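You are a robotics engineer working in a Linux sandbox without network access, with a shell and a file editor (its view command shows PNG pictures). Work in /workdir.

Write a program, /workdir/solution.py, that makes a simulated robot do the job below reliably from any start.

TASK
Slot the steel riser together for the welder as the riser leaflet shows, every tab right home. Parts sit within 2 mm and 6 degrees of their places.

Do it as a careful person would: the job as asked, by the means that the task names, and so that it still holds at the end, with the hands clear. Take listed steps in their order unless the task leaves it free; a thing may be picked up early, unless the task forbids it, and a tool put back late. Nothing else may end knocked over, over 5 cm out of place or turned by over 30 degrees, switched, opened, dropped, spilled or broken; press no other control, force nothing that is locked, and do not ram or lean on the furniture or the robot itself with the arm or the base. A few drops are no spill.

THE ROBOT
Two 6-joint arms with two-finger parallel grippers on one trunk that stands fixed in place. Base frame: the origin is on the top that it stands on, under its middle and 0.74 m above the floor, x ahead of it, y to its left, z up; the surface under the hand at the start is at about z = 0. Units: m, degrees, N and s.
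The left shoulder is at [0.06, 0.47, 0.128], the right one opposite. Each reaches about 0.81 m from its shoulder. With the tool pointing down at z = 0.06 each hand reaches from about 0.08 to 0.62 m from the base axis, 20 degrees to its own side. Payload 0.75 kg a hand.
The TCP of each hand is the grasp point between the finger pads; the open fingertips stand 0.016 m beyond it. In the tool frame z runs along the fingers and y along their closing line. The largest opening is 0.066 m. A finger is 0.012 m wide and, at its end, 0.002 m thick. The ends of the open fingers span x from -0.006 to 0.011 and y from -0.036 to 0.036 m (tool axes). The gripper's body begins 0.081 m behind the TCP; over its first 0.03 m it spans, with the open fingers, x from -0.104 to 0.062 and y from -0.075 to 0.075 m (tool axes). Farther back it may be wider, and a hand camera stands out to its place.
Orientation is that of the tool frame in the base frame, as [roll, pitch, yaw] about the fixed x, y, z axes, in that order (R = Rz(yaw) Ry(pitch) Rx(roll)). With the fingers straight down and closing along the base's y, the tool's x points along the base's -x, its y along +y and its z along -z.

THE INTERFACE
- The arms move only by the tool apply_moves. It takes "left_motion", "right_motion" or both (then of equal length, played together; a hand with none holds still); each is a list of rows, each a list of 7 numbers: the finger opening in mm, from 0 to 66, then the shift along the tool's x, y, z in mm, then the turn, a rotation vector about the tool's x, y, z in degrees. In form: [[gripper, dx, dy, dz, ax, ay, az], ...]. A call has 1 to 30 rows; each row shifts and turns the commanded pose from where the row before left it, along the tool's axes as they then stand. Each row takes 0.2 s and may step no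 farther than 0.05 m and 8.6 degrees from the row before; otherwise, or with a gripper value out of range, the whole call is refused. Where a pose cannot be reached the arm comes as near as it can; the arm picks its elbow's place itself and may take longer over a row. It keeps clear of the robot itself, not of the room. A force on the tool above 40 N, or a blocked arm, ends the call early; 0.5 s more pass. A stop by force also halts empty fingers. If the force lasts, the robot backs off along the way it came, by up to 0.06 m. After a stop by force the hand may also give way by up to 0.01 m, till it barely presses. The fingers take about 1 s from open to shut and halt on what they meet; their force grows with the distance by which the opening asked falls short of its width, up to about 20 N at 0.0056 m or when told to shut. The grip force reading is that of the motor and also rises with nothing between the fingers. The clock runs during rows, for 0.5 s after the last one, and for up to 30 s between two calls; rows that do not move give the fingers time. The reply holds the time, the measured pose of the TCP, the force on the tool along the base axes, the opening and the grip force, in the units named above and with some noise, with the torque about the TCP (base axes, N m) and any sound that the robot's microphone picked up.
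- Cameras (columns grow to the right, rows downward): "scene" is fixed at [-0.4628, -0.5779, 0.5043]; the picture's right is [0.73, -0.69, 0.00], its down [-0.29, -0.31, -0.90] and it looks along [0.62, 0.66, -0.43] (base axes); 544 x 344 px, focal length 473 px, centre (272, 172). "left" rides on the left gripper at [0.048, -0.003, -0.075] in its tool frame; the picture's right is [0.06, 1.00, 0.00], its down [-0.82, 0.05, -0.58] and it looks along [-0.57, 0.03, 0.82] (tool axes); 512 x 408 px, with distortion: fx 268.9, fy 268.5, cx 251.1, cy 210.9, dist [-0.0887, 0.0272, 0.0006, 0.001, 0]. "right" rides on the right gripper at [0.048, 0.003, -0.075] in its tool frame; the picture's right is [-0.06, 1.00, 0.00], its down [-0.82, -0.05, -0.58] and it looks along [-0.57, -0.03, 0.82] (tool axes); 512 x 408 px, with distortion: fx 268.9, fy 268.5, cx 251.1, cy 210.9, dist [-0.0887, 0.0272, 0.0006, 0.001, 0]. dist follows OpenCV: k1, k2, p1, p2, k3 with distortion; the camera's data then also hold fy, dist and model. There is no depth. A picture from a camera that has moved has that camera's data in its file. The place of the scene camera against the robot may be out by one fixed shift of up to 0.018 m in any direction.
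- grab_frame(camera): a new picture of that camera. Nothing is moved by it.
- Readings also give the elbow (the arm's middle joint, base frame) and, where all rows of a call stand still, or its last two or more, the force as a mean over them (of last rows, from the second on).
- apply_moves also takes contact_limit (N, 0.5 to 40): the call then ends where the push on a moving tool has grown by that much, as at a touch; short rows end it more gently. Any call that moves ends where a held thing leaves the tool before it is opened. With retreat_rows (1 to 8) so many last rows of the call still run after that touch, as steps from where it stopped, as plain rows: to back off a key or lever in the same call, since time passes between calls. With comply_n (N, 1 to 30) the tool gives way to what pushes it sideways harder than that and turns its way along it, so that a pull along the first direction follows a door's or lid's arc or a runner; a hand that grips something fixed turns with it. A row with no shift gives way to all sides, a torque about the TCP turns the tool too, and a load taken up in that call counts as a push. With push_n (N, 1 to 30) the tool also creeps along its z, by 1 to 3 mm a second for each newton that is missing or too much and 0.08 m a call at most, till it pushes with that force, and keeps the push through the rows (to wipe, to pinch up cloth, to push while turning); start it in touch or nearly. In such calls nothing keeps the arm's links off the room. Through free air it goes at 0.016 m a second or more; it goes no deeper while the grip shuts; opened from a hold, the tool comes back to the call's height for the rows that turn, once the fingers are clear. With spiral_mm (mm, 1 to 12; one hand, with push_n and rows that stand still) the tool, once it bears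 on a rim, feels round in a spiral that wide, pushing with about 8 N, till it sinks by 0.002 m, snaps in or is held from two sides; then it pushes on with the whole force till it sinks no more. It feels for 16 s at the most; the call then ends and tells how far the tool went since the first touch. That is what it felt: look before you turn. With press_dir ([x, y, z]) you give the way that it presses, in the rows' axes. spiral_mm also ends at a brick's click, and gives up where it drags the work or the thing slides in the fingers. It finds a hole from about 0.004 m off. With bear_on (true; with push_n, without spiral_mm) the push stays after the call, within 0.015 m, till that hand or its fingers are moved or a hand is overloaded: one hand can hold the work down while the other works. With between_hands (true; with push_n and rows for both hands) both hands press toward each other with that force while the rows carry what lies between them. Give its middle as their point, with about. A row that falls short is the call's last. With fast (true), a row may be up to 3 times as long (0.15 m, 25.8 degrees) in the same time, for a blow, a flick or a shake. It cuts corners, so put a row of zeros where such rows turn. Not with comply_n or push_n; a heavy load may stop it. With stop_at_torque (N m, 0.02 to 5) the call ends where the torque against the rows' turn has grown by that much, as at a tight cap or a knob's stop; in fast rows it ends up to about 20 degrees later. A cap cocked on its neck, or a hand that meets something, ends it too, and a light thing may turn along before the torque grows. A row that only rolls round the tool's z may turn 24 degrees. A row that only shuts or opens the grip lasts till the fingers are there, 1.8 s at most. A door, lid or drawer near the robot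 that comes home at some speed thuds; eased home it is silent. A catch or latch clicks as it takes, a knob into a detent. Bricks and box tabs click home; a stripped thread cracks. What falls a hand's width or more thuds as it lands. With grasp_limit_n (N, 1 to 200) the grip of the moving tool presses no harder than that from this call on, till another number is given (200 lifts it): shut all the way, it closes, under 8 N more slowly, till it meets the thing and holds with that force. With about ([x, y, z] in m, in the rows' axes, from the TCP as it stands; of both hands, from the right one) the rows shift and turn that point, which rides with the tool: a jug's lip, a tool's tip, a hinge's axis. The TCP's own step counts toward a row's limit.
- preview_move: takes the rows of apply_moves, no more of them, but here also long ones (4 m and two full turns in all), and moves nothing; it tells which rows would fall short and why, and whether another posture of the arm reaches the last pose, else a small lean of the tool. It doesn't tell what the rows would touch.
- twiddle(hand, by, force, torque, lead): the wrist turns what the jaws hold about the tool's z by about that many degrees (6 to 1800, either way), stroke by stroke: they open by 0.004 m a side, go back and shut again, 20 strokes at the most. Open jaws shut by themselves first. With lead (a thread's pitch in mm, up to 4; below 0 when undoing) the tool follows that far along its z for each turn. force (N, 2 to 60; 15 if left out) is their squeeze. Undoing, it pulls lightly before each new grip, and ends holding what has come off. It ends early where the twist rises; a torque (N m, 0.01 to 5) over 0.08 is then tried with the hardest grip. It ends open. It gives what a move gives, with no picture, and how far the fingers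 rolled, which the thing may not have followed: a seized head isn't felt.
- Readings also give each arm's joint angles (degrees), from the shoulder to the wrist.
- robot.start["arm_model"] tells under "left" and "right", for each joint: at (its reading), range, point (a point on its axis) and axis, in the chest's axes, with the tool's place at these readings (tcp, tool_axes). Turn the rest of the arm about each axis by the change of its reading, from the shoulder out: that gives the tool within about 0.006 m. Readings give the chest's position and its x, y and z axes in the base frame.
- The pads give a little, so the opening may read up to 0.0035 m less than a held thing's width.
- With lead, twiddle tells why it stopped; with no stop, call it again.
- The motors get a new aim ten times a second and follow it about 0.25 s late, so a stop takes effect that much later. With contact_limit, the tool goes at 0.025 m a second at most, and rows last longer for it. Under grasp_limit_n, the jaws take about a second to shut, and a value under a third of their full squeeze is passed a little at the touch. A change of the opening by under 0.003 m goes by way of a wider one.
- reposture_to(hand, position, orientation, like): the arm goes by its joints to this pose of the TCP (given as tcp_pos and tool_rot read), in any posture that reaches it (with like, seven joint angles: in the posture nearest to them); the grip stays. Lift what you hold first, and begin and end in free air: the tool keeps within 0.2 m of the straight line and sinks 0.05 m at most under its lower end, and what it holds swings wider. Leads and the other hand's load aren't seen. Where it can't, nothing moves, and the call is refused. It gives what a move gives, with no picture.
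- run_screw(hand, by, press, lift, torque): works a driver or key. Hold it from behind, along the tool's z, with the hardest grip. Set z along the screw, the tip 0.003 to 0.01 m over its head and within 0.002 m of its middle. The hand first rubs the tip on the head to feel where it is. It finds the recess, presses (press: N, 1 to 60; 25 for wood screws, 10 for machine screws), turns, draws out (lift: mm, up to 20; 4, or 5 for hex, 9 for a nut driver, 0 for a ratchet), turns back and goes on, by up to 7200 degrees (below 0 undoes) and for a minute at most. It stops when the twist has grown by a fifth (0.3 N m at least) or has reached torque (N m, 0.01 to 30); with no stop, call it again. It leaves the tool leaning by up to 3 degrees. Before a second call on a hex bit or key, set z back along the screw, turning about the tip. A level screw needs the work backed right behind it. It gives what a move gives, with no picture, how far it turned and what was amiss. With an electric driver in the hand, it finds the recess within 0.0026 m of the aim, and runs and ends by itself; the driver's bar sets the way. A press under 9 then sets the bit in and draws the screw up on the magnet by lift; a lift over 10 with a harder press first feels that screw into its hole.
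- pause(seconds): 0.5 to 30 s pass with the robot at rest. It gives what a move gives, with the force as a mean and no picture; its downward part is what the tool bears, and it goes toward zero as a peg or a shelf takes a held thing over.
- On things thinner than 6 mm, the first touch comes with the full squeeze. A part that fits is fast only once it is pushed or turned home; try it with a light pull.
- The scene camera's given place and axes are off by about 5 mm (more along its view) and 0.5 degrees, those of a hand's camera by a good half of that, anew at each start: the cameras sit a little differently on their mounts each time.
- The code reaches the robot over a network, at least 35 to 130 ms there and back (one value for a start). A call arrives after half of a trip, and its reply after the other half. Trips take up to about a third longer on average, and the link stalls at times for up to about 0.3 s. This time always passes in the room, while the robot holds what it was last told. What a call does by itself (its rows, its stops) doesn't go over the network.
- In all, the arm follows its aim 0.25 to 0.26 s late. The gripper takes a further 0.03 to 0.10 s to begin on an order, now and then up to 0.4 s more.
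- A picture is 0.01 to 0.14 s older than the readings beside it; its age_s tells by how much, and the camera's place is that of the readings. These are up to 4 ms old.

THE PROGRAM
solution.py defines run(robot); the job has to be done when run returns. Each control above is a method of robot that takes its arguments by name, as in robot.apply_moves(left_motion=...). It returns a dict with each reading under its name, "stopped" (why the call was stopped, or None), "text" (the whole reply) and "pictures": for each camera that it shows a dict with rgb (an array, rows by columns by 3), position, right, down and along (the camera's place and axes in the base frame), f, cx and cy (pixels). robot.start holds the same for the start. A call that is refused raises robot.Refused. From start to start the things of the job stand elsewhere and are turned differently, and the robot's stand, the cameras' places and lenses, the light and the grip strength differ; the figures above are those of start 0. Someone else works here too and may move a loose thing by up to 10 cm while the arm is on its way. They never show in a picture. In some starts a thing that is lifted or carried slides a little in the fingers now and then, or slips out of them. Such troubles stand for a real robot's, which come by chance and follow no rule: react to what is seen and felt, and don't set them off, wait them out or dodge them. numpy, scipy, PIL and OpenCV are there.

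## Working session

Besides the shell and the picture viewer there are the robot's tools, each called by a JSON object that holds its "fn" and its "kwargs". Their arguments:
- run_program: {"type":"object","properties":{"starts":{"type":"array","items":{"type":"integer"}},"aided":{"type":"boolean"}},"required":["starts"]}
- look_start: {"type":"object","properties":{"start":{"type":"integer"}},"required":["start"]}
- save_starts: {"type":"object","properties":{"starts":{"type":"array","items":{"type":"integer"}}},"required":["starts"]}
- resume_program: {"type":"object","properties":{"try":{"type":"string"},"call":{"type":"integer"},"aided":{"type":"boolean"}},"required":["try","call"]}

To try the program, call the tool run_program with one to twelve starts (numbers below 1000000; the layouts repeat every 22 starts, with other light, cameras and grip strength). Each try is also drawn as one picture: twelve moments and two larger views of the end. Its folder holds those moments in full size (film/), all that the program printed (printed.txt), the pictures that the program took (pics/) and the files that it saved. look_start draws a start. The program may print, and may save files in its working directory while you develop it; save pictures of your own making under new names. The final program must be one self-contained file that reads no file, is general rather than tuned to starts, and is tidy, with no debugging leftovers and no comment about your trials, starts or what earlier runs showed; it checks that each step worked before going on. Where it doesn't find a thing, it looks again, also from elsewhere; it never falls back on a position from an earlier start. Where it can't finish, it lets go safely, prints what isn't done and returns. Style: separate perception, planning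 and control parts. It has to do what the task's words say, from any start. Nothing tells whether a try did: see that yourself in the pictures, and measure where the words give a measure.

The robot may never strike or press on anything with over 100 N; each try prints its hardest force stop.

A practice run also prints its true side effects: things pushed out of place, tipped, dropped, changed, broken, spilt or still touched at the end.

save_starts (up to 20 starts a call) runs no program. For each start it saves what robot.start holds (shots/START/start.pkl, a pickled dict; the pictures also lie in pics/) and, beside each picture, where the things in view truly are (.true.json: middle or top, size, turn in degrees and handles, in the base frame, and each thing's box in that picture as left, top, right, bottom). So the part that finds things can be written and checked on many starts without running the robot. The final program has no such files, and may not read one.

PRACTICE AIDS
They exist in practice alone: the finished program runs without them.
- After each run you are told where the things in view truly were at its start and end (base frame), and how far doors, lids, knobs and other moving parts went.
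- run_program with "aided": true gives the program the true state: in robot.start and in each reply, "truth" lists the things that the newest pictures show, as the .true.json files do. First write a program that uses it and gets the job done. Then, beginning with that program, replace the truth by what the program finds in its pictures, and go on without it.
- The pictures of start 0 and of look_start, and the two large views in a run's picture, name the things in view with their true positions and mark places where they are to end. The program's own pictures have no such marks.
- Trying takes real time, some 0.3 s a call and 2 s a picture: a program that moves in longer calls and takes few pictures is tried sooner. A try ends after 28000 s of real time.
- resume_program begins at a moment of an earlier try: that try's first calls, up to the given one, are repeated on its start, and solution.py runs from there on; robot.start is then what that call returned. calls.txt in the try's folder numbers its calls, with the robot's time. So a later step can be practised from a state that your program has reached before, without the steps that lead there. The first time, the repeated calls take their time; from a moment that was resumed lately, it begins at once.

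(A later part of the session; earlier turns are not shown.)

{"fn": "run_program", "kwargs": {"starts": [1,4,7,11,14,20], "aided": true}}

```text
start 1: the program ran to its end; ended at 579 s after 566 calls; force stops 0; side effects: none; picture: runs/021_start1/film.png
truly, at the start (base frame, m): cheek plate middle [0.141, 0.346, 0.045], turned -23.0 degrees; cross web middle [0.105, 0.262, 0.04], turned -23.0 degrees; tabbed gusset middle [0.125, -0.109, 0.034], turned -3.0 degrees; short bush middle [0.352, -0.298, 0.011], turned -31.0 degrees; cheek plate middle [0.123, 0.304, 0.045], turned -23.0 degrees; cross web middle [0.086, 0.22, 0.04], turned -23.0 degrees; tabbed gusset middle [0.122, -0.155, 0.034], turned -3.0 degrees; slotted top plate middle [0.186, -0.158, 0.021], turned -93.0 degrees; tall boss middle [-0.023, -0.172, 0.014], turned 29.0 degrees; brass pilot middle [0.253, 0.117, 0.02], turned -179.0 degrees; red guide post middle [0.436, -0.438, 0.043], turned -90.0 degrees; red guide post middle [0.436, -0.546, 0.043], turned -90.0 degrees; blue heel post middle [0.382, -0.492, 0.027], turned -90.0 degrees; blue heel post middle [0.328, -0.438, 0.027], turned -90.0 degrees; black rest button middle [0.328, -0.492, 0.023], turned -90.0 degrees; blue heel post middle [0.382, -0.546, 0.027], turned -90.0 degrees
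truly, at the end (base frame, m): cheek plate middle [0.147, 0.05, 0.041], turned -90.0 degrees; cross web middle [0.13, 0.02, 0.036], turned 0.0 degrees; tabbed gusset middle [0.094, 0.05, 0.03], turned 180.0 degrees; short bush middle [0.13, 0.124, 0.013], turned 24.0 degrees; cheek plate middle [0.113, 0.05, 0.041], turned -90.0 degrees; cross web middle [0.13, 0.08, 0.036], turned 0.0 degrees; tabbed gusset middle [0.166, 0.05, 0.03], turned 1.0 degrees; short bush middle [0.13, -0.024, 0.013], turned 164.0 degrees; slotted top plate middle [0.187, -0.161, 0.021], turned -92.0 degrees; tall boss middle [-0.023, -0.172, 0.014], turned 29.0 degrees; brass pilot middle [0.253, 0.117, 0.02], turned -179.0 degrees; bush rack middle [0.119, -0.172, 0.009], turned -93.0 degrees; slotted sole plate middle [0.13, 0.05, 0.006], turned -90.0 degrees; plate rack middle [0.114, 0.284, 0.008], turned -114.0 degrees; riser leaflet middle [0.381, 0.091, 0.133], turned -90.0 degrees; black rest button middle [0.274, -0.438, 0.023], turned -90.0 degrees
CRASH ~^^^^^^^^^^^^^^
  File "solution.py", line 1541, in send
    raise Trouble(f"the {self.side} arm was stopped: {reply['stopped'] or 'out of reach'}")
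<run_path>.Trouble: the right arm was stopped: stopped in row 9 (right hand): the held thing left the tool; the commanded pose is now the measured one

start 4: the program ran to its end; ended at 720 s after 694 calls; force stops 0; side effects: none; picture: runs/021_start4/film.png
truly, at the start (base frame, m): cheek plate middle [0.139, 0.34, 0.045], turned 12.0 degrees; cross web middle [0.159, 0.25, 0.04], turned 12.0 degrees; tabbed gusset middle [0.102, -0.111, 0.034], turned 1.0 degrees; short bush middle [0.018, 0.219, 0.011], turned -52.0 degrees; cheek plate middle [0.149, 0.295, 0.045], turned 12.0 degrees; cross web middle [0.168, 0.205, 0.04], turned 12.0 degrees; tabbed gusset middle [0.103, -0.157, 0.034], turned 1.0 degrees; short bush middle [-0.001, -0.294, 0.011], turned 72.0 degrees; slotted top plate middle [0.167, -0.157, 0.021], turned -89.0 degrees; tall boss middle [0.241, -0.186, 0.014], turned -67.0 degrees; brass pilot middle [0.236, 0.028, 0.02], turned 152.0 degrees; riser leaflet middle [0.386, 0.018, 0.133], turned -92.0 degrees; plate rack middle [0.154, 0.272, 0.008], turned -78.0 degrees; slotted sole plate middle [0.13, 0.05, 0.006], turned -90.0 degrees; bush rack middle [0.101, -0.173, 0.009], turned -89.0 degrees; blue heel post middle [0.328, -0.438, 0.027], turned -90.0 degrees
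truly, at the end (base frame, m): cheek plate middle [0.113, 0.05, 0.041], turned -90.0 degrees; cross web middle [0.13, 0.02, 0.036], turned 0.0 degrees; tabbed gusset middle [0.094, 0.05, 0.03], turned -180.0 degrees; cheek plate middle [0.147, 0.05, 0.041], turned -90.0 degrees; cross web middle [0.13, 0.08, 0.036], turned 0.0 degrees; tabbed gusset middle [0.166, 0.05, 0.03], turned 0.0 degrees; short bush middle [0.13, -0.024, 0.013], turned 39.0 degrees; slotted top plate middle [0.13, 0.05, 0.076], turned -90.0 degrees; tall boss middle [0.13, 0.05, 0.086], turned -45.0 degrees; brass pilot middle [0.13, 0.05, 0.109], turned 143.0 degrees; plate rack middle [0.154, 0.273, 0.008], turned -78.0 degrees; bush rack middle [0.101, -0.174, 0.009], turned -89.0 degrees; black rest button middle [0.274, -0.438, 0.023], turned -90.0 degrees; blue heel post middle [0.328, -0.438, 0.027], turned -90.0 degrees; slotted sole plate middle [0.13, 0.05, 0.006], turned -90.0 degrees; brass locating pin middle [0.274, -0.492, 0.03], turned -90.0 degrees

start 7: the program ran to its end; ended at 590 s after 571 calls; force stops 0; side effects: none; picture: runs/021_start7/film.png
truly, at the start (base frame, m): cheek plate middle [0.171, 0.334, 0.045], turned -8.0 degrees; cross web middle [0.158, 0.243, 0.04], turned -8.0 degrees; tabbed gusset middle [0.132, -0.113, 0.034], turned 0.0 degrees; short bush middle [-0.015, -0.3, 0.011], turned -6.0 degrees; cheek plate middle [0.165, 0.288, 0.045], turned -8.0 degrees; cross web middle [0.152, 0.197, 0.04], turned -8.0 degrees; tabbed gusset middle [0.132, -0.159, 0.034], turned 0.0 degrees; short bush middle [-0.018, -0.17, 0.011], turned -158.0 degrees; slotted top plate middle [0.196, -0.159, 0.021], turned -90.0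 degrees; tall boss middle [0.169, -0.296, 0.015], turned 180.0 degrees; brass pilot middle [0.075, -0.342, 0.02], turned 153.0 degrees; riser leaflet middle [0.362, 0.073, 0.133], turned -93.0 degrees; slotted sole plate middle [0.13, 0.05, 0.006], turned -90.0 degrees; plate rack middle [0.161, 0.266, 0.008], turned -98.0 degrees; bush rack middle [0.13, -0.175, 0.009], turned -90.0 degrees; black rest button middle [0.274, -0.438, 0.023], turned -90.0 degrees
truly, at the end (base frame, m): cheek plate middle [0.147, 0.05, 0.041], turned -90.0 degrees; cross web middle [0.13, 0.02, 0.036], turned 0.0 degrees; tabbed gusset middle [0.094, 0.05, 0.03], turned -180.0 degrees; short bush middle [0.13, -0.024, 0.013], turned -30.0 degrees; cheek plate middle [0.113, 0.05, 0.041], turned -90.0 degrees; cross web middle [0.13, 0.08, 0.036], turned 0.0 degrees; tabbed gusset middle [0.166, 0.05, 0.03], turned 0.0 degrees; short bush middle [0.13, 0.124, 0.013], turned -175.0 degrees; slotted top plate middle [0.13, 0.05, 0.076], turned -90.0 degrees; tall boss middle [0.169, -0.296, 0.015], turned 180.0 degrees; brass pilot middle [0.075, -0.342, 0.02], turned 153.0 degrees; black rest button middle [0.274, -0.438, 0.023], turned -90.0 degrees; riser leaflet middle [0.362, 0.073, 0.133], turned -93.0 degrees; bush rack middle [0.13, -0.176, 0.009], turned -90.0 degrees; plate rack middle [0.161, 0.266, 0.008], turned -98.0 degrees; slotted sole plate middle [0.13, 0.05, 0.006], turned -90.0 degrees
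CRASH 
  File "solution.py", line 1881, in _
    try: return old(self,aims,*o)
                ~~~^^^^^^^^^^^^^^
  File "solution.py", line 1541, in send
    raise Trouble(f"the {self.side} arm was stopped: {reply['stopped'] or 'out of reach'}")
<run_path>.Trouble: the right arm was stopped: out of reach

start 11: the program ran to its end; ended at 583 s after 569 calls; force stops 0; side effects: none; picture: runs/021_start11/film.png
truly, at the start (base frame, m): cheek plate middle [0.193, 0.329, 0.045], turned -17.0 degrees; cross web middle [0.165, 0.241, 0.04], turned -17.0 degrees; tabbed gusset middle [0.132, -0.113, 0.034], turned 0.0 degrees; short bush middle [0.158, -0.325, 0.011], turned 160.0 degrees; cheek plate middle [0.179, 0.285, 0.045], turned -17.0 degrees; cross web middle [0.152, 0.197, 0.04], turned -17.0 degrees; short bush middle [-0.011, -0.154, 0.011], turned 119.0 degrees; slotted top plate middle [0.196, -0.159, 0.021], turned -90.0 degrees; tall boss middle [0.109, -0.291, 0.015], turned 179.0 degrees; brass pilot middle [0.279, -0.249, 0.02], turned 46.0 degrees; riser leaflet middle [0.406, -0.038, 0.133], turned -89.0 degrees; slotted sole plate middle [0.13, 0.05, 0.006], turned -90.0 degrees; plate rack middle [0.172, 0.263, 0.008], turned -107.0 degrees; bush rack middle [0.13, -0.175, 0.009], turned -90.0 degrees; blue heel post middle [0.328, -0.438, 0.027], turned -90.0 degrees; black rest button middle [0.274, -0.438, 0.023], turned -90.0 degrees
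truly, at the end (base frame, m): cheek plate middle [0.147, 0.05, 0.041], turned -90.0 degrees; cross web middle [0.13, 0.02, 0.036], turned -180.0 degrees; tabbed gusset middle [0.094, 0.05, 0.03], turned -180.0 degrees; short bush middle [0.13, -0.024, 0.013], turned -149.0 degrees; cheek plate middle [0.113, 0.05, 0.041], turned -90.0 degrees; cross web middle [0.13, 0.08, 0.036], turned 0.0 degrees; tabbed gusset middle [0.166, 0.05, 0.03], turned 0.0 degrees; short bush middle [0.13, 0.124, 0.013], turned 103.0 degrees; slotted top plate middle [0.13, 0.05, 0.076], turned -90.0 degrees; tall boss middle [0.109, -0.291, 0.015], turned 179.0 degrees; brass pilot middle [0.279, -0.249, 0.02], turned 46.0 degrees; slotted sole plate middle [0.13, 0.05, 0.006], turned -90.0 degrees; plate rack middle [0.172, 0.264, 0.008], turned -108.0 degrees; bush rack middle [0.13, -0.175, 0.009], turned -90.0 degrees; riser leaflet middle [0.406, -0.038, 0.133], turned -89.0 degrees
CRASH  in run
    try: job.run()
         ~~~~~~~^^
  File "solution.py", line 1842, in run
    self.fit_one(kind)
    ~~~~~~~~~~~~^^^^^^
  File "solution.py", line 1827, in fit_one
    raise Trouble(f"no {kind.name} can be brought to its seat")
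<run_path>.Trouble: no tall boss can be brought to its seat

start 14: the program ran to its end; ended at 706 s after 669 calls; force stops 0; side effects: none; picture: runs/021_start14/film.png
truly, at the start (base frame, m): cheek plate middle [0.2, 0.323, 0.045], turned -3.0 degrees; cross web middle [0.195, 0.231, 0.04], turned -3.0 degrees; tabbed gusset middle [0.132, -0.113, 0.034], turned 0.0 degrees; short bush middle [0.256, -0.035, 0.011], turned 149.0 degrees; cheek plate middle [0.197, 0.277, 0.045], turned -3.0 degrees; cross web middle [0.193, 0.185, 0.04], turned -3.0 degrees; tabbed gusset middle [0.132, -0.159, 0.034], turned 0.0 degrees; short bush middle [-0.02, -0.223, 0.011], turned -161.0 degrees; slotted top plate middle [0.196, -0.159, 0.021], turned -90.0 degrees; tall boss middle [0.186, -0.397, 0.014], turned 119.0 degrees; brass pilot middle [0.058, -0.312, 0.02], turned 176.0 degrees; riser leaflet middle [0.404, 0.016, 0.133], turned -86.0 degrees; bush rack middle [0.13, -0.175, 0.009], turned -90.0 degrees; slotted sole plate middle [0.13, 0.05, 0.006], turned -90.0 degrees; plate rack middle [0.196, 0.254, 0.008], turned -93.0 degrees; blue heel post middle [0.328, -0.438, 0.027], turned -90.0 degrees
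truly, at the end (base frame, m): cheek plate middle [0.147, 0.05, 0.041], turned -90.0 degrees; cross web middle [0.13, 0.02, 0.036], turned 0.0 degrees; tabbed gusset middle [0.094, 0.05, 0.03], turned 180.0 degrees; short bush middle [0.13, 0.124, 0.013], turned 139.0 degrees; cheek plate middle [0.113, 0.05, 0.041], turned -90.0 degrees; cross web middle [0.13, 0.08, 0.036], turned 0.0 degrees; tabbed gusset middle [0.166, 0.05, 0.03], turned 0.0 degrees; short bush middle [0.13, -0.024, 0.013], turned 170.0 degrees; slotted top plate middle [0.13, 0.05, 0.076], turned -90.0 degrees; tall boss middle [0.13, 0.05, 0.086], turned 168.0 degrees; brass pilot middle [0.13, 0.05, 0.109], turned 173.0 degrees; plate rack middle [0.196, 0.256, 0.008], turned -93.0 degrees; bush rack middle [0.13, -0.175, 0.009], turned -90.0 degrees; black rest button middle [0.274, -0.438, 0.023], turned -90.0 degrees; slotted sole plate middle [0.13, 0.05, 0.006], turned -90.0 degrees; blue heel post middle [0.328, -0.438, 0.027], turned -90.0 degrees

start 20: the program ran to its end; ended at 149 s after 105 calls; force stops 0; side effects: none; picture: runs/021_start20/film.png
truly, at the start (base frame, m): cheek plate middle [0.131, 0.329, 0.045], turned 13.0 degrees; cross web middle [0.152, 0.239, 0.04], turned 13.0 degrees; tabbed gusset middle [0.132, -0.113, 0.034], turned 0.0 degrees; short bush middle [-0.013, -0.297, 0.011], turned -175.0 degrees; cheek plate middle [0.142, 0.284, 0.045], turned 13.0 degrees; cross web middle [0.163, 0.194, 0.04], turned 13.0 degrees; tabbed gusset middle [0.132, -0.159, 0.034], turned 0.0 degrees; short bush middle [-0.003, -0.213, 0.011], turned -102.0 degrees; slotted top plate middle [0.196, -0.159, 0.021], turned -90.0 degrees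; tall boss middle [0.193, -0.372, 0.014], turned 141.0 degrees; brass pilot middle [-0.001, -0.132, 0.009], turned -93.0 degrees; riser leaflet middle [0.415, -0.005, 0.133], turned -104.0 degrees; slotted sole plate middle [0.13, 0.05, 0.006], turned -90.0 degrees; bush rack middle [0.13, -0.175, 0.009], turned -90.0 degrees; plate rack middle [0.147, 0.261, 0.008], turned -77.0 degrees
truly, at the end (base frame, m): cheek plate middle [0.131, 0.329, 0.045], turned 13.0 degrees; cross web middle [0.152, 0.239, 0.04], turned 13.0 degrees; tabbed gusset middle [0.132, -0.113, 0.034], turned 0.0 degrees; short bush middle [-0.013, -0.297, 0.011], turned -175.0 degrees; cheek plate middle [0.142, 0.284, 0.045], turned 13.0 degrees; cross web middle [0.163, 0.194, 0.04], turned 13.0 degrees; tabbed gusset middle [0.132, -0.159, 0.034], turned 0.0 degrees; short bush middle [0.13, -0.024, 0.013], turned -119.0 degrees; slotted top plate middle [0.196, -0.159, 0.021], turned -90.0 degrees; tall boss middle [0.193, -0.372, 0.014], turned 141.0 degrees; brass pilot middle [-0.001, -0.132, 0.009], turned -93.0 degrees; slotted sole plate middle [0.13, 0.05, 0.006], turned -90.0 degrees; bush rack middle [0.13, -0.175, 0.009], turned -90.0 degrees; riser leaflet middle [0.415, -0.005, 0.133], turned -104.0 degrees; plate rack middle [0.147, 0.261, 0.008], turned -77.0 degrees; tray middle [0.35, 0.18, -0.316], turned -90.0 degrees
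CRASH 
  File "solution.py", line 1881, in _
    try: return old(self,aims,*o)
                ~~~^^^^^^^^^^^^^^
  File "solution.py", line 1541, in send
    raise Trouble(f"the {self.side} arm was stopped: {reply['stopped'] or 'out of reach'}")
<run_path>.Trouble: the right arm was stopped: out of reach
```

```bash
cd /workdir; for k in 1 4 7 11 14 20; do echo == $k; grep -E "^(HOME|TROUBLE|STOP|SOUND|END)" runs/021_start$k/ex.txt | sed -E 's/^HOME \[[0-9]+s #[0-9]+\] [a-z ]* ?([a-z]{3})[a-z]* /H /' | tr '\n' ' ' | cut -c1-1200; echo; grep -c "sink False" runs/021_start$k/ex.txt; done; grep -A8 "PICK.*top" runs/021_start1/ex.txt | cut -c1-250
```

```text
== 1
H [0.3 0.5 0.3] H [0.3 0.5 0.3] H [0.4 0.6 0.1] H [0.6 0.6 0.7] H [0.8 0.4 0.3] H [0.4 0.5 0.4] H [ 0.2 -0.   0.3] H [0.4 0.1 0.2] STOP [577s #566] apply_moves stopped in row 9 (right hand): the held thing left the tool; the commanded pose is now the measured one ["right joints allow a turn about the tool's z of: [190.0, -150.0]", 'stopped in row 9 (right hand): the held thing left the tool; the commanded pose is now the measured one'] TROUBLE [579s #566] the right arm was stopped: stopped in row 9 (right hand): the held thing left the tool; the commanded pose is now the measured one END [579s #566] real 1037 

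9
== 4
H [0.2 0.4 0.4] H [0.1 0.2 0.4] H [0.5 0.7 0.3] H [0.3 0.5 0.7] H [0.4 0.5 0.3] H [0.7 0.2 0.3] H [0.5 0.2 0.1] H [0.1 0.3 0.2] H [0.6 0.2 0.8] H [0.6 0.7 0.4] H [0.3 0.9 0.5] END [720s #694] real 1252 

8
== 7
H [0.2 0.4 0.3] H [0.1 0.4 0.7] H [0.3 0.7 0.5] H [0.5 0.7 0.7] H [0.8 0.4 0.5] H [0.3 0.5 0.4] H [0.3 0.3 0.2] H [0.3 0.1 0.1] H [0.5 0.3 0.9] STOP [589s #571] apply_moves None ["right hand out of reach, approached as far as the arm can: row 1 (row 1: the arm would meet the robot's body; short by 0.008 m and 1.0 degrees)", "right joints allow a turn about the tool's z of: [10.0, 0.0]"] TROUBLE [590s #571] the right arm was stopped: out of reach END [590s #571] real 1096 

8
== 11
H [0.2 0.4 0.4] H [0.4 0.2 0.4] H [0.5 0.5 0.3] H [0.5 0.6 0.4] H [0.4 0.4 0.2] H [0.6 0.4 0.4] H [0.4 0.7 0.1] H [0.1 0.5 0.3] H [1.2 0.2 0.2] TROUBLE [583s #569] no tall boss can be brought to its seat END [583s #569] real 1092 

9
== 14
H [0.3 0.5 0.5] H [ 0.4 -0.2  0.4] H [0.2 0.7 0.3] H [0.5 0.7 0.6] H [0.5 0.5 0.5] H [0.4 0.4 0.4] H [0.2 0.2 0.4] H [0.6 0.1 0.1] H [0.  0.5 1.3] H [0.5 0.8 0.9] H [0.5 0.9 0.3] END [706s #669] real 1300 

10
== 20
H [0.3 0.5 0.6] STOP [149s #105] apply_moves None ["right hand out of reach, approached as far as the arm can: row 1 (row 1: the arm would meet the robot's body; short by 0.005 m and 0.0 degrees)", "right joints allow a turn about the tool's z of: [30.0, -50.0]"] TROUBLE [149s #105] the right arm was stopped: out of reach END [149s #105] real 333 

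1
PICK [559s #548] top plate right [ 192.2 -155.2   16.6] seat [ 0.  0. 60.] price 8
  look 66 [566s #551] 0.79 0.79 h1 cam 0.2 moved (-0.4 0.8 -0.1 | -0.8 0.4 0.2) cpu 0.1
    creep 1.3,0.9,2.7/0.5 0.5,-0.3,3.1/0.6 0.7,-0.0,2.1/0.6
  look 67 [568s #555] 0.71 0.71 h1 cam 0.4 moved (0.1 -0.1 0.0 | -0.5 0.2 0.0) cpu 0.1
    creep -0.0,0.1,-0.3/0.3 0.6,0.6,1.2/0.3 0.5,0.1,1.6/0.2 0.6,-0.6,0.7/0.3 -0.1,0.0,-0.6/0.3
  take [574s #561] width 55.7 (0.0 0.0 -0.6 | 0.0 -0.0 0.0)
    creep -0.8,-1.0,-0.3/0.2 -0.2,-0.0,-1.3/0.2 0.0,-0.4,-1.1/0.2
PLACE [577s #565]
STOP [577s #566] apply_moves stopped in row 9 (right hand): the held thing left the tool; the commanded pose is now the measured one ["right joints allow a turn about the tool's z of: [190.0, -150.0]", 'stopped in row 9 (right hand): the held thing l
```

View /workdir/runs/021_start14/film.png

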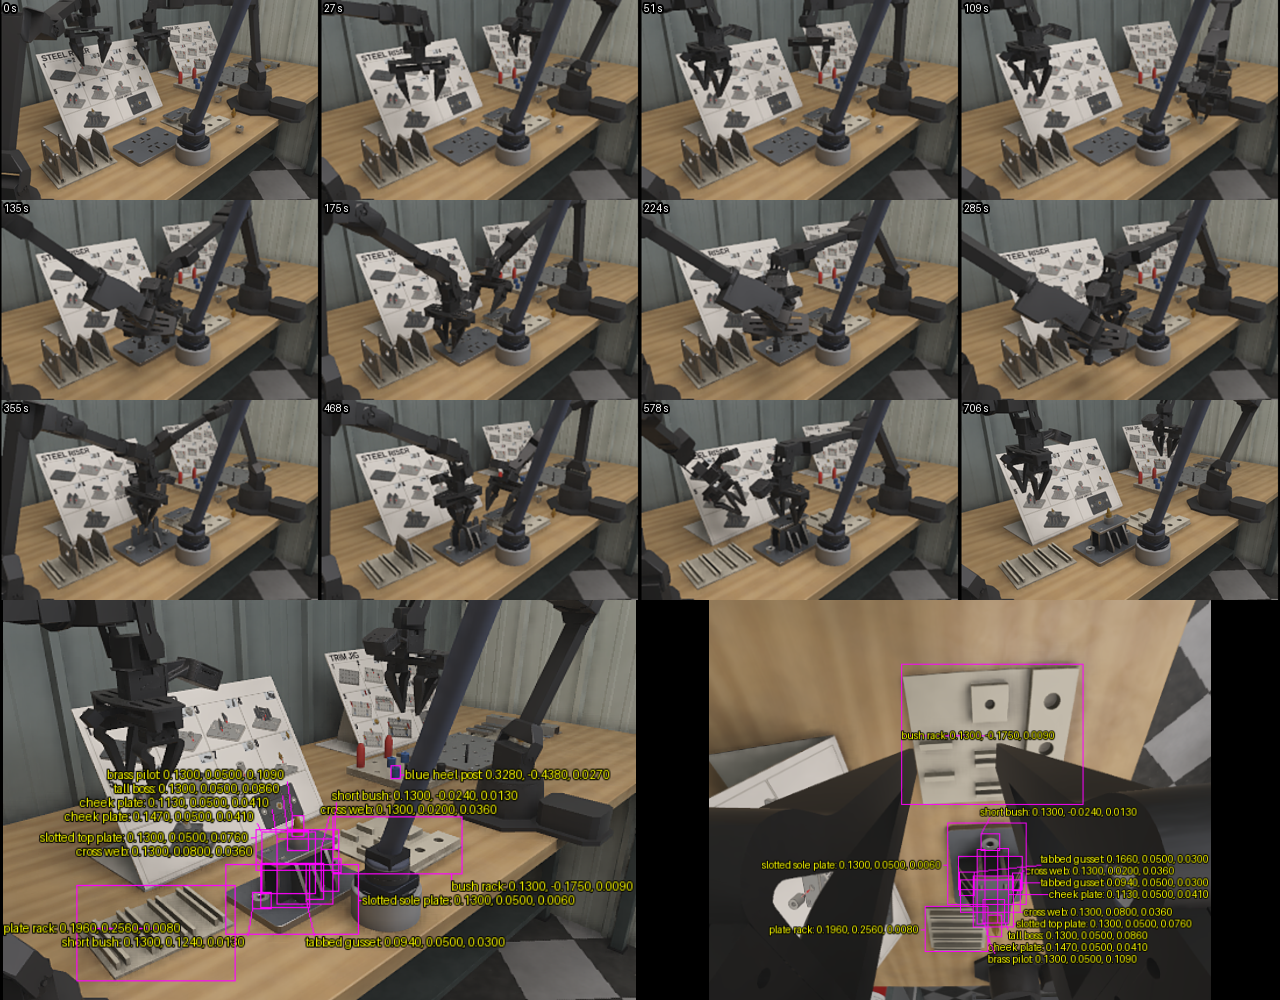

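```bash
cd /workdir && wc -l src/*.py exlib4.py && cat src/a_geometry.py src/b_solids.py src/c_parts.py
```

```text
  109 src/a_geometry.py
  221 src/b_solids.py
  122 src/c_parts.py
  302 src/d_fitting.py
  136 src/e_kinematics.py
  285 src/f_bench.py
  241 src/g_planning.py
  223 src/h_control.py
  209 src/i_job.py
   86 exlib4.py
 1934 total
import copy
import dataclasses
import functools
import itertools

import cv2
import numpy as np
from scipy.optimize import linear_sum_assignment
from scipy.spatial import ConvexHull
from scipy.spatial.transform import Rotation

# ======================================================================================
# Geometry. Lengths are in mm, poses are 4 x 4 matrices, twists are (mm, radians).
# ======================================================================================

DEG = np.pi / 180
UP = np.array([0.0, 0.0, 1.0])


def pose(position=(0, 0, 0), rotation=None):
    T = np.eye(4)
    T[:3, 3] = position
    if rotation is not None:
        T[:3, :3] = rotation
    return T


def shift(x=0.0, y=0.0, z=0.0):
    return pose((x, y, z))


def rotation_of(vector):
    return cv2.Rodrigues(np.asarray(vector, float))[0]


def vector_of(rotation):
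    return Rotation.from_matrix(rotation[:3, :3]).as_rotvec()


def turn(axis, degrees):
    return pose(rotation=rotation_of(np.eye(3)["xyz".index(axis)] * degrees * DEG))


def inv(T):
    return pose(-T[:3, :3].T @ T[:3, 3], T[:3, :3].T)


def apply(T, points):
    return np.asarray(points, float) @ T[:3, :3].T + T[:3, 3]


def from_twist(twist):
    return pose(twist[:3], rotation_of(twist[3:]))


def to_twist(T):
    return np.concatenate([T[:3, 3], vector_of(T)])


def adjoint(T):
    R, (x, y, z) = T[:3, :3], T[:3, 3]
    A = np.zeros((6, 6))
    A[:3, :3] = A[3:, 3:] = R
    A[:3, 3:] = np.array([[0, -z, y], [z, 0, -x], [-y, x, 0]]) @ R
    return A


def adjoint_points(points):
    """For each of some points of a body, how it moves with the body's twist."""
    return np.array([adjoint(pose(-point))[:3] for point in points])


def spread(mm, degrees):
    """Standard deviations of a twist; each argument is one number or three."""
    return np.concatenate([np.broadcast_to(mm, 3), np.broadcast_to(degrees, 3) * DEG]).astype(float)


def about(frame, sigma):
    """The covariance of a body's twist, given standard deviations in a frame that is fixed to it."""
    return adjoint(frame) @ np.diag(sigma**2) @ adjoint(frame).T


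def unit(v):
    return v / np.maximum(np.linalg.norm(v, axis=-1, keepdims=True), 1e-12)


def wrap(degrees, period=360.0):
    return (degrees + period / 2) % period - period / 2


def heading(T):
    return np.degrees(np.arctan2(T[1, 0], T[0, 0]))


def lean(T):
    """Angle in degrees between a pose's z axis and the vertical."""
    return np.degrees(np.arccos(np.clip(T[2, 2], -1, 1)))


def gap(A, B):
    """Distance (mm) and angle (degrees) between two poses."""
    twist = to_twist(inv(A) @ B)
    return np.linalg.norm(twist[:3]), np.linalg.norm(twist[3:]) / DEG


def blend(A, B, share):
    return pose(A[:3, 3] + share * (B[:3, 3] - A[:3, 3]), A[:3, :3] @ rotation_of(share * vector_of(inv(A) @ B)))


# ======================================================================================
# Solids: they give their edges as seen from an eye, and tell which sight lines they block.
# ======================================================================================

CELL = 0.25


def box_span(low, high, points, eye):
    """How far from each point its line to the eye enters a box, and how far it leaves it."""
    way = unit(eye - points)
    way[np.abs(way) < 1e-9] = 1e-9
    a, b = (low - points) / way, (high - points) / way
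    return np.maximum(np.minimum(a, b).max(1), 0.6), np.minimum(np.maximum(a, b).min(1), np.linalg.norm(eye - points, axis=1))


class Solid:
    """A solid given by a bounding box and an inside test, both in its own frame."""

    def __init__(self, low, high, frame):
        self.low, self.high = np.array(low, float), np.array(high, float)
        self.frame = np.eye(4) if frame is None else frame

    def blocks(self, points, eye):
        """Which of the points does the solid hide from the eye?"""
        back = inv(self.frame)
        points, eye = apply(back, points), apply(back, eye)
        first, last = box_span(self.low, self.high, points, eye)
        hidden = np.zeros(len(points), bool)
        k = np.flatnonzero(last > first)
        if len(k):
            t = first[k, None] + (last - first)[k, None] * np.linspace(0.01, 0.99, 20)
            hidden[k] = self.inside(points[k, None] + t[..., None] * unit(eye - points[k])[:, None]).any(1)
        return hidden

    def paint(self, loops):
        """Raster of a section (first loop solid, the others holes), a little undersize."""
        self.corner = loops[0].min(0) - 1
        size = np.ceil((loops[0].max(0) + 1 - self.corner) / CELL).astype(int)
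        section = np.zeros(size[::-1], np.uint8)
        for i, loop in enumerate(loops):
            cv2.fillPoly(section, [np.round((loop - self.corner) / CELL * 16).astype(np.int32)], int(i == 0), shift=4)
        self.section = cv2.erode(section, np.ones((3, 3), np.uint8)).astype(bool)

    def in_section(self, u, v):
        i = np.clip(np.round((v - self.corner[1]) / CELL).astype(int), 0, self.section.shape[0] - 1)
        j = np.clip(np.round((u - self.corner[0]) / CELL).astype(int), 0, self.section.shape[1] - 1)
        return self.section[i, j]

    def edges(self, eye):
        """Points on the edges that face the eye, their directions, and whether they are contours."""
        local = apply(inv(self.frame), eye)
        points, along, one, other = self.creases(local)
        sight = unit(local - points)
        a, b = (sight * one).sum(1), (sight * other).sum(1)
        keep = np.maximum(a, b) > 0.02
        contour = np.minimum(a, b) < 0.02
        return apply(self.frame, points[keep]), along[keep] @ self.frame[:3, :3].T, contour[keep]


def along_line(a, b, step, margin=0.8):
    length = np.linalg.norm(b - a)
    if length < 2 * margin + 0.2:
        return ((a + b) / 2)[None]
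    count = max(1, int(round((length - 2 * margin) / step)))
    return a + (margin + (np.arange(count) + 0.5) / count * (length - 2 * margin))[:, None] * (b - a) / length


class Prism(Solid):
    """An outline in x and y, with holes, drawn out from z0 to z1."""

    def __init__(self, outline, z0, z1, holes=(), frame=None, step=2.0, outline_step=None):
        loops = [np.array(loop, float) for loop in (outline, *holes)]
        super().__init__([*loops[0].min(0), z0 + 0.15], [*loops[0].max(0), z1 - 0.15], frame)
        self.paint(loops)
        self.hulls = [Hull(apply(self.frame, [(*corner, z) for corner in loops[0] for z in (z0, z1)]))]
        rows = []
        for i, loop in enumerate(loops):
            area = np.sum(loop[:, 0] * np.roll(loop[:, 1], -1) - loop[:, 1] * np.roll(loop[:, 0], -1))
            loop = loop if (area > 0) == (i == 0) else loop[::-1]
            ways = np.pad(unit(np.roll(loop, -1, 0) - loop), ((0, 0), (0, 1)))
            outward = np.cross(ways, UP)
            pitch = outline_step if i == 0 and outline_step else step
            for k, (a, b) in enumerate(zip(loop, np.roll(loop, -1, 0))):
                for z, face in ((z0, -UP), (z1, UP)):
                    rows += [(p, ways[k], outward[k], face) for p in along_line(np.append(a, z), np.append(b, z), pitch)]
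                if np.cross(ways[k - 1], ways[k])[2] > 0.4:
                    rows += [(p, UP, outward[k - 1], outward[k]) for p in along_line(np.append(a, z0), np.append(a, z1), step)]
        self.rows = [np.array(column) for column in zip(*rows)]

    def inside(self, p):
        return self.in_section(p[..., 0], p[..., 1])

    def creases(self, eye):
        return self.rows


class Turned(Solid):
    """A profile of (radius, z), running anticlockwise, turned about the z axis."""

    def __init__(self, profile, frame=None, step=1.5):
        self.profile = profile = np.array(profile, float)
        radius = profile[:, 0].max()
        super().__init__([-radius, -radius, profile[:, 1].min()], [radius, radius, profile[:, 1].max()], frame)
        self.paint([np.where(profile == [0, np.inf], -1.0, profile)])
        self.hulls = [Hull(apply(self.frame, [(*corner, z) for r, z in profile for corner in circle(0, 0, 2 * r, 10)]))]
        self.step = step
        ways = unit(np.roll(profile, -1, 0) - profile)
        self.outward = np.stack([ways[:, 1], -ways[:, 0]], 1)
        rows = []
        for k, (r, z) in enumerate(profile):
            if r > 0.5 and ways[k - 1, 0] * ways[k, 1] - ways[k - 1, 1] * ways[k, 0] > 0.25:
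                for angle in np.linspace(0, 2 * np.pi, int(2 * np.pi * r / step), endpoint=False):
                    out = np.array([np.cos(angle), np.sin(angle), 0])
                    faces = [n[0] * out + n[1] * UP for n in (self.outward[k - 1], self.outward[k])]
                    rows.append((r * out + z * UP, np.cross(UP, out), *faces))
        self.rows = [np.array(column) for column in zip(*rows)]

    def inside(self, p):
        return self.in_section(np.hypot(p[..., 0], p[..., 1]), p[..., 2])

    def creases(self, eye):
        rows = []
        bearing, distance = np.arctan2(eye[1], eye[0]), max(np.hypot(eye[0], eye[1]), 1e-6)
        for a, b, (nr, nz) in zip(self.profile, np.roll(self.profile, -1, 0), self.outward):
            cosine = (a[0] * nr + (a[1] - eye[2]) * nz) / (distance * nr) if nr > 0.3 else 2
            for angle in bearing + np.array([-1, 1]) * np.arccos(cosine) if abs(cosine) < 1 else ():
                out = np.array([np.cos(angle), np.sin(angle), 0])
                start, end = a[0] * out + a[1] * UP, b[0] * out + b[1] * UP
                rows += [(p, unit(end - start), unit(eye - p), unit(p - eye)) for p in along_line(start, end, self.step)]
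        if not rows:
            return self.rows
        return [np.concatenate([fixed, np.array(new)]) for fixed, new in zip(self.rows, zip(*rows))]


class Hull:
    """A convex body that hides things and must be kept clear of."""

    def __init__(self, corners):
        hull = ConvexHull(np.array(corners, float))
        self.corners, self.faces = hull.points[hull.vertices], hull.points[hull.simplices]
        self.planes = np.unique(hull.equations.round(6), axis=0)
        self.hulls = [self]

    def blocks(self, points, eye):
        height = points @ self.planes[:, :3].T + self.planes[:, 3]
        slope = (eye - points) @ self.planes[:, :3].T
        slope[np.abs(slope) < 1e-9] = 1e-9
        t = -height / slope
        first = np.maximum(np.where(slope < 0, t, -np.inf).max(1), 0)
        last = np.minimum(np.where(slope > 0, t, np.inf).min(1), 1)
        return last > first

    def distances(self, points):
        """At least how far the points are from the hull; below zero inside."""
        return (points @ self.planes[:, :3].T + self.planes[:, 3]).max(1)

    def skin(self, pitch):
        """Points spread over the surface."""
        points = []
        for face in self.faces:
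            count = int(np.linalg.norm(face - np.roll(face, 1, 0), axis=1).max() / pitch * 2) + 1
            shares = [(i, j, count - i - j) for i in range(count + 1) for j in range(count + 1 - i)]
            points.append(np.array(shares) @ face / count)
        points = np.concatenate(points)
        return np.concatenate([self.corners, points[np.unique(np.round(points / pitch), axis=0, return_index=True)[1]]])


class Shape:
    """A rigid thing made of solids or of other shapes."""

    def __init__(self, *solids, frame=None):
        self.solids = solids
        self.frame = np.eye(4) if frame is None else frame
        self.hulls = [hull if frame is None else Hull(apply(frame, hull.corners)) for solid in solids for hull in solid.hulls]
        corners = np.concatenate([hull.corners for hull in self.hulls])
        self.bounds = corners.min(0), corners.max(0)

    def edges(self, eye):
        local = apply(inv(self.frame), eye)
        points, along, contour = (np.concatenate(column) for column in zip(*(solid.edges(local) for solid in self.solids)))
        return apply(self.frame, points), along @ self.frame[:3, :3].T, contour

    def blocks(self, points, eye):
        back = inv(self.frame)
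        hidden = np.zeros(len(points), bool)
        near = np.flatnonzero(np.greater(*box_span(*self.bounds, points, eye)[::-1]))
        for solid in self.solids if len(near) else ():
            hidden[near] |= solid.blocks(apply(back, points[near]), apply(back, eye))
        return hidden


def rectangle(x, y, width, height):
    return [(x + i * width / 2, y + j * height / 2) for i, j in ((-1, -1), (1, -1), (1, 1), (-1, 1))]


def circle(x, y, diameter, count=24):
    angles = np.linspace(0, 2 * np.pi, count, endpoint=False)
    return np.stack([np.cos(angles), np.sin(angles)], 1) * diameter / 2 / np.cos(np.pi / count) + (x, y)


def rounded(width, height, radius):
    angles = [(q, (q + share) * np.pi / 2) for q in range(4) for share in np.linspace(0, 1, 5)]
    centres = np.array([(1, 1), (-1, 1), (-1, -1), (1, -1)]) * (width / 2 - radius, height / 2 - radius)
    return [centres[q] + radius * np.array([np.cos(a), np.sin(a)]) for q, a in angles]


def mirrored(half):
    """A whole outline from its half on the side of positive x."""
    return list(half) + [(-x, y) for x, y in half[::-1] if x > 0]


def block(x, y, width, depth, z0, z1, holes=(), step=3.0):
    return Prism(rectangle(x, y, width, depth), z0, z1, holes, step=step)


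def rod(start, end, radius):
    start, end = np.array(start, float), np.array(end, float)
    across = np.linalg.svd((end - start)[None])[2][1:]
    return Hull([centre + corner @ across for centre in (start, end) for corner in circle(0, 0, 2 * radius, 10)])


# ======================================================================================
# The kit, as drawn on the leaflet and measured on the parts. A part's origin is the middle
# of the face or shoulder that it sits on; flat parts stand in their own x-z plane.
# ======================================================================================


def plate(outline, holes=(), pieces=()):
    """A flat part; convex pieces may stand for it where clearance is reckoned."""
    prism = Prism(outline, -3, 3, holes, turn("x", 90), 1.6)
    prism.hulls = [Hull([(x, y, z) for x, z in piece for y in (-3, 3)]) for piece in pieces] or prism.hulls
    return Shape(prism)


def tab(x, width):
    half = [(width / 2, 0), (width / 2, -9.2), (width / 2 - 1.3, -10.5)]
    return [(x - u, z) for u, z in half] + [(x + u, z) for u, z in half[::-1]]


def collar(bore, spigot, radius, height):
    return Shape(Turned([(bore, -spigot), (6.5, -spigot), (8, 1.5 - spigot), (8, 0), (radius, 0), (radius, height),
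                         (bore + 1, height), (bore, height - 1)]))


SOLE = Shape(Prism(rounded(190, 128, 8), -12, 0, outline_step=4, holes=[
    *(rectangle(x, y, 15.3, 7.3) for x in (-13, 13) for y in (-17, 17)),
    *(rectangle(0, y, 7.3, 19.3) for y in (-36, 36)),
    *(rectangle(x, y, 7.3, 17.3) for x in (-30, 30) for y in (-38, 38)),
    *(circle(x, 0, 17.2) for x in (-74, 74))]))
SOLE_TOP = 12.0

BUSH = collar(5.1, 10, 13, 12)
BOSS = collar(4.9, 8, 15, 20)
PILOT = Shape(Turned([(0, -11), (3.4, -11), (4.5, -9.9), (4.5, 0), (9, 0), (9, 10), (5, 10), (5, 18.5), (1.3, 28), (0, 28)], step=1.2))
GUSSET = plate([(-15, 0), *tab(0, 18), (15, 0), (15, 12), (-4.5, 46), (-15, 46)])
CHEEK = plate(mirrored([*tab(13, 14), (54, 0), (54, 60), (50, 60), (50, 67.5), (48.7, 69), (41.3, 69), (40, 67.5), (40, 60),
                        (36.1, 60), (33.6, 56), (33.6, 30), (26.4, 30), (26.4, 56), (23.9, 60)]), [circle(0, 32, 24)],
              [mirrored([(20, -10.5), (54, 0), (54, 60)]), rectangle(-45, 64.5, 10, 9), rectangle(45, 64.5, 10, 9)])
WEB = plate(mirrored([(10.9, 0), (13.4, 5), (13.4, 30.5), (20.6, 30.5), (20.6, 5), (23.1, 0), *tab(38, 16), (52, 0), (52, 14), (28, 60)]))
TOP = Shape(Prism(rounded(120, 56, 5.5), 0, 8, outline_step=2.5, holes=[
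    circle(0, 0, 18), *(rectangle(x, y, 12.6, 8.2) for x in (-45, 45) for y in (-17.4, 17.4))]))

PLATE_RACK = Shape(block(0, 0, 170, 130, 0, 5), *(block(x + side, 0, 5, 110, 5, 16, step=7) for x in (-69, -23, 23, 69) for side in (-6.2, 6.2)))
BUSH_RACK = Shape(block(0, 0, 170, 190, 0, 5), block(0, -66, 170, 48, 5, 17, [circle(x, -66, 17.2, 16) for x in (-56, -4, 52)]),
                  block(52, 2, 40, 40, 5, 17, [circle(52, 2, 10, 12)]), *(block(x, 66, 8, 40, 5, 17, step=6) for x in (-38, 6)),
                  *(block(x + side, 2, 5, 36, 5, 16, step=6) for x in (-62, -16) for side in (-6.2, 6.2)))
LEAFLET = Shape(Prism(rectangle(0, 148, 420, 296), -3, 0, frame=turn("x", 63), step=10))


class Kind:
    """One kind of part: its look, its seats in the sole plate's frame, and how to hold it."""

    def __init__(self, name, shape, seats, mass, gates, width, grip, depth, turns, rests_on=None, inward=0.0):
        self.name, self.shape, self.seats, self.mass = name, shape, seats, mass
        self.gates = gates  # the heights over its seat at which it has to enter something
        self.width = width  # across the pads
        self.grip = np.array(grip, float)  # the point between the pads
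        self.depth = depth  # how far the fingertips reach past that point
        self.turns = turns  # the turns about its z axis that leave it the same
        self.rests_on = rests_on  # the kind that locates it, if not the sole plate
        self.inward = inward  # how far toward the middle it keeps while it passes its neighbours
        self.round = len(turns) > 2
        self.foot, self.height = -shape.bounds[0][2], shape.bounds[1][2]
        self.skin = np.concatenate([hull.skin(8) for hull in shape.hulls])

    def postures(self):
        """The poses in which a round part rests on a level at the origin."""
        lying = shift(0, 0, self.width / 2) @ turn("y", 90) @ shift(*-self.grip)
        return {"standing": [shift(0, 0, self.foot)], "lying": [turn("z", yaw) @ lying for yaw in range(0, 360, 20)]}


ANY_TURN = range(0, 360, 15)
ACROSS = turn("z", 90)

BUSHES = Kind("short bush", BUSH, [shift(x) for x in (-74, 74)], 0.05, (10,), 26, (0, 0, 9), 7.3, ANY_TURN)
GUSSETS = Kind("gusset", GUSSET, [turn("z", yaw) @ shift(36) for yaw in (90, -90)], 0.06, (10.5,), 6, (-6, 0, 30), 9, (0,))
CHEEKS = Kind("cheek plate", CHEEK, [shift(0, y) for y in (-17, 17)], 0.28, (10.5,), 6, (0, 0, 54), 6, (0, 180), inward=4.0)
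WEBS = Kind("cross web", WEB, [shift(x) @ ACROSS for x in (-30, 30)], 0.22, (60, 30, 10.5), 6, (-1.3, 0, 55), 6, (0, 180))
TOPS = Kind("top plate", TOP, [shift(0, 0, 60)], 0.39, (9,), 56, (0, 0, 4), 8, (0, 180), CHEEKS)
BOSSES = Kind("tall boss", BOSS, [shift(0, 0, 68)], 0.11, (8,), 30, (0, 0, 13), 9, ANY_TURN, TOPS)
PILOTS = Kind("brass pilot", PILOT, [shift(0, 0, 88)], 0.035, (11,), 18, (0, 0, 7.5), 5.8, ANY_TURN, BOSSES)

LEAFLET_ORDER = (BUSHES, GUSSETS, CHEEKS, WEBS, TOPS, BOSSES, PILOTS)
ROUND_KINDS = [kind for kind in LEAFLET_ORDER if kind.round]

RACKS = {
    "plate rack": (PLATE_RACK, [(kind, shift(x, 0, 16) @ ACROSS) for kind, x in ((CHEEKS, -69), (CHEEKS, -23), (WEBS, 23), (WEBS, 69))]),
    "bush rack": (BUSH_RACK, [(GUSSETS, shift(x, 2, 16) @ ACROSS) for x in (-62, -16)] + [(TOPS, shift(-16, 66, 17))])}

# ======================================================================================
# The hand, in the tool frame.
# ======================================================================================

OPEN = 66.0
FINGERTIP = 16.0
PAD_MIDDLE = 3.0
PAD_HALF_WIDTH = 6.0
FINGER_SECTIONS = ((FINGERTIP, -2.5, 9, 0, 2.5), (0, -9.2, 12.8, 0, 10), (-40, -26, 25, 3, 27), (-60, -32, 32, 4, 31))


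def box_corners(x, y, z):
    return np.array(list(itertools.product(x, y, z)), float)


@functools.lru_cache(None)
def fingers(opening):
    one = np.concatenate([box_corners((x0, x1), (opening / 2 + y0, opening / 2 + y1), (z,)) for z, x0, x1, y0, y1 in FINGER_SECTIONS])
    return Shape(Hull(one), Hull(one * (1, -1, 1)))


@functools.lru_cache(None)
def whole_hand(opening):
    """Fingers, carriages, rail, camera, bracket and wrist."""
    boxes = [((-33, 33), (-opening / 2 - 34, opening / 2 + 34), (-81, -58)), ((-36, 38), (-75, 75), (-111, -81)),
             ((35, 64), (-24, 24), (-115, -68)), ((-104, -30), (-26, 26), (-160, -85)), ((-40, 40), (-40, 40), (-225, -111))]
    return Shape(fingers(opening), *(Hull(box_corners(*box)) for box in boxes))


@functools.lru_cache(None)
def hand_skin(opening):
    return np.concatenate([hull.skin(5 if k < 2 else 16) for k, hull in enumerate(whole_hand(opening).hulls)])
```

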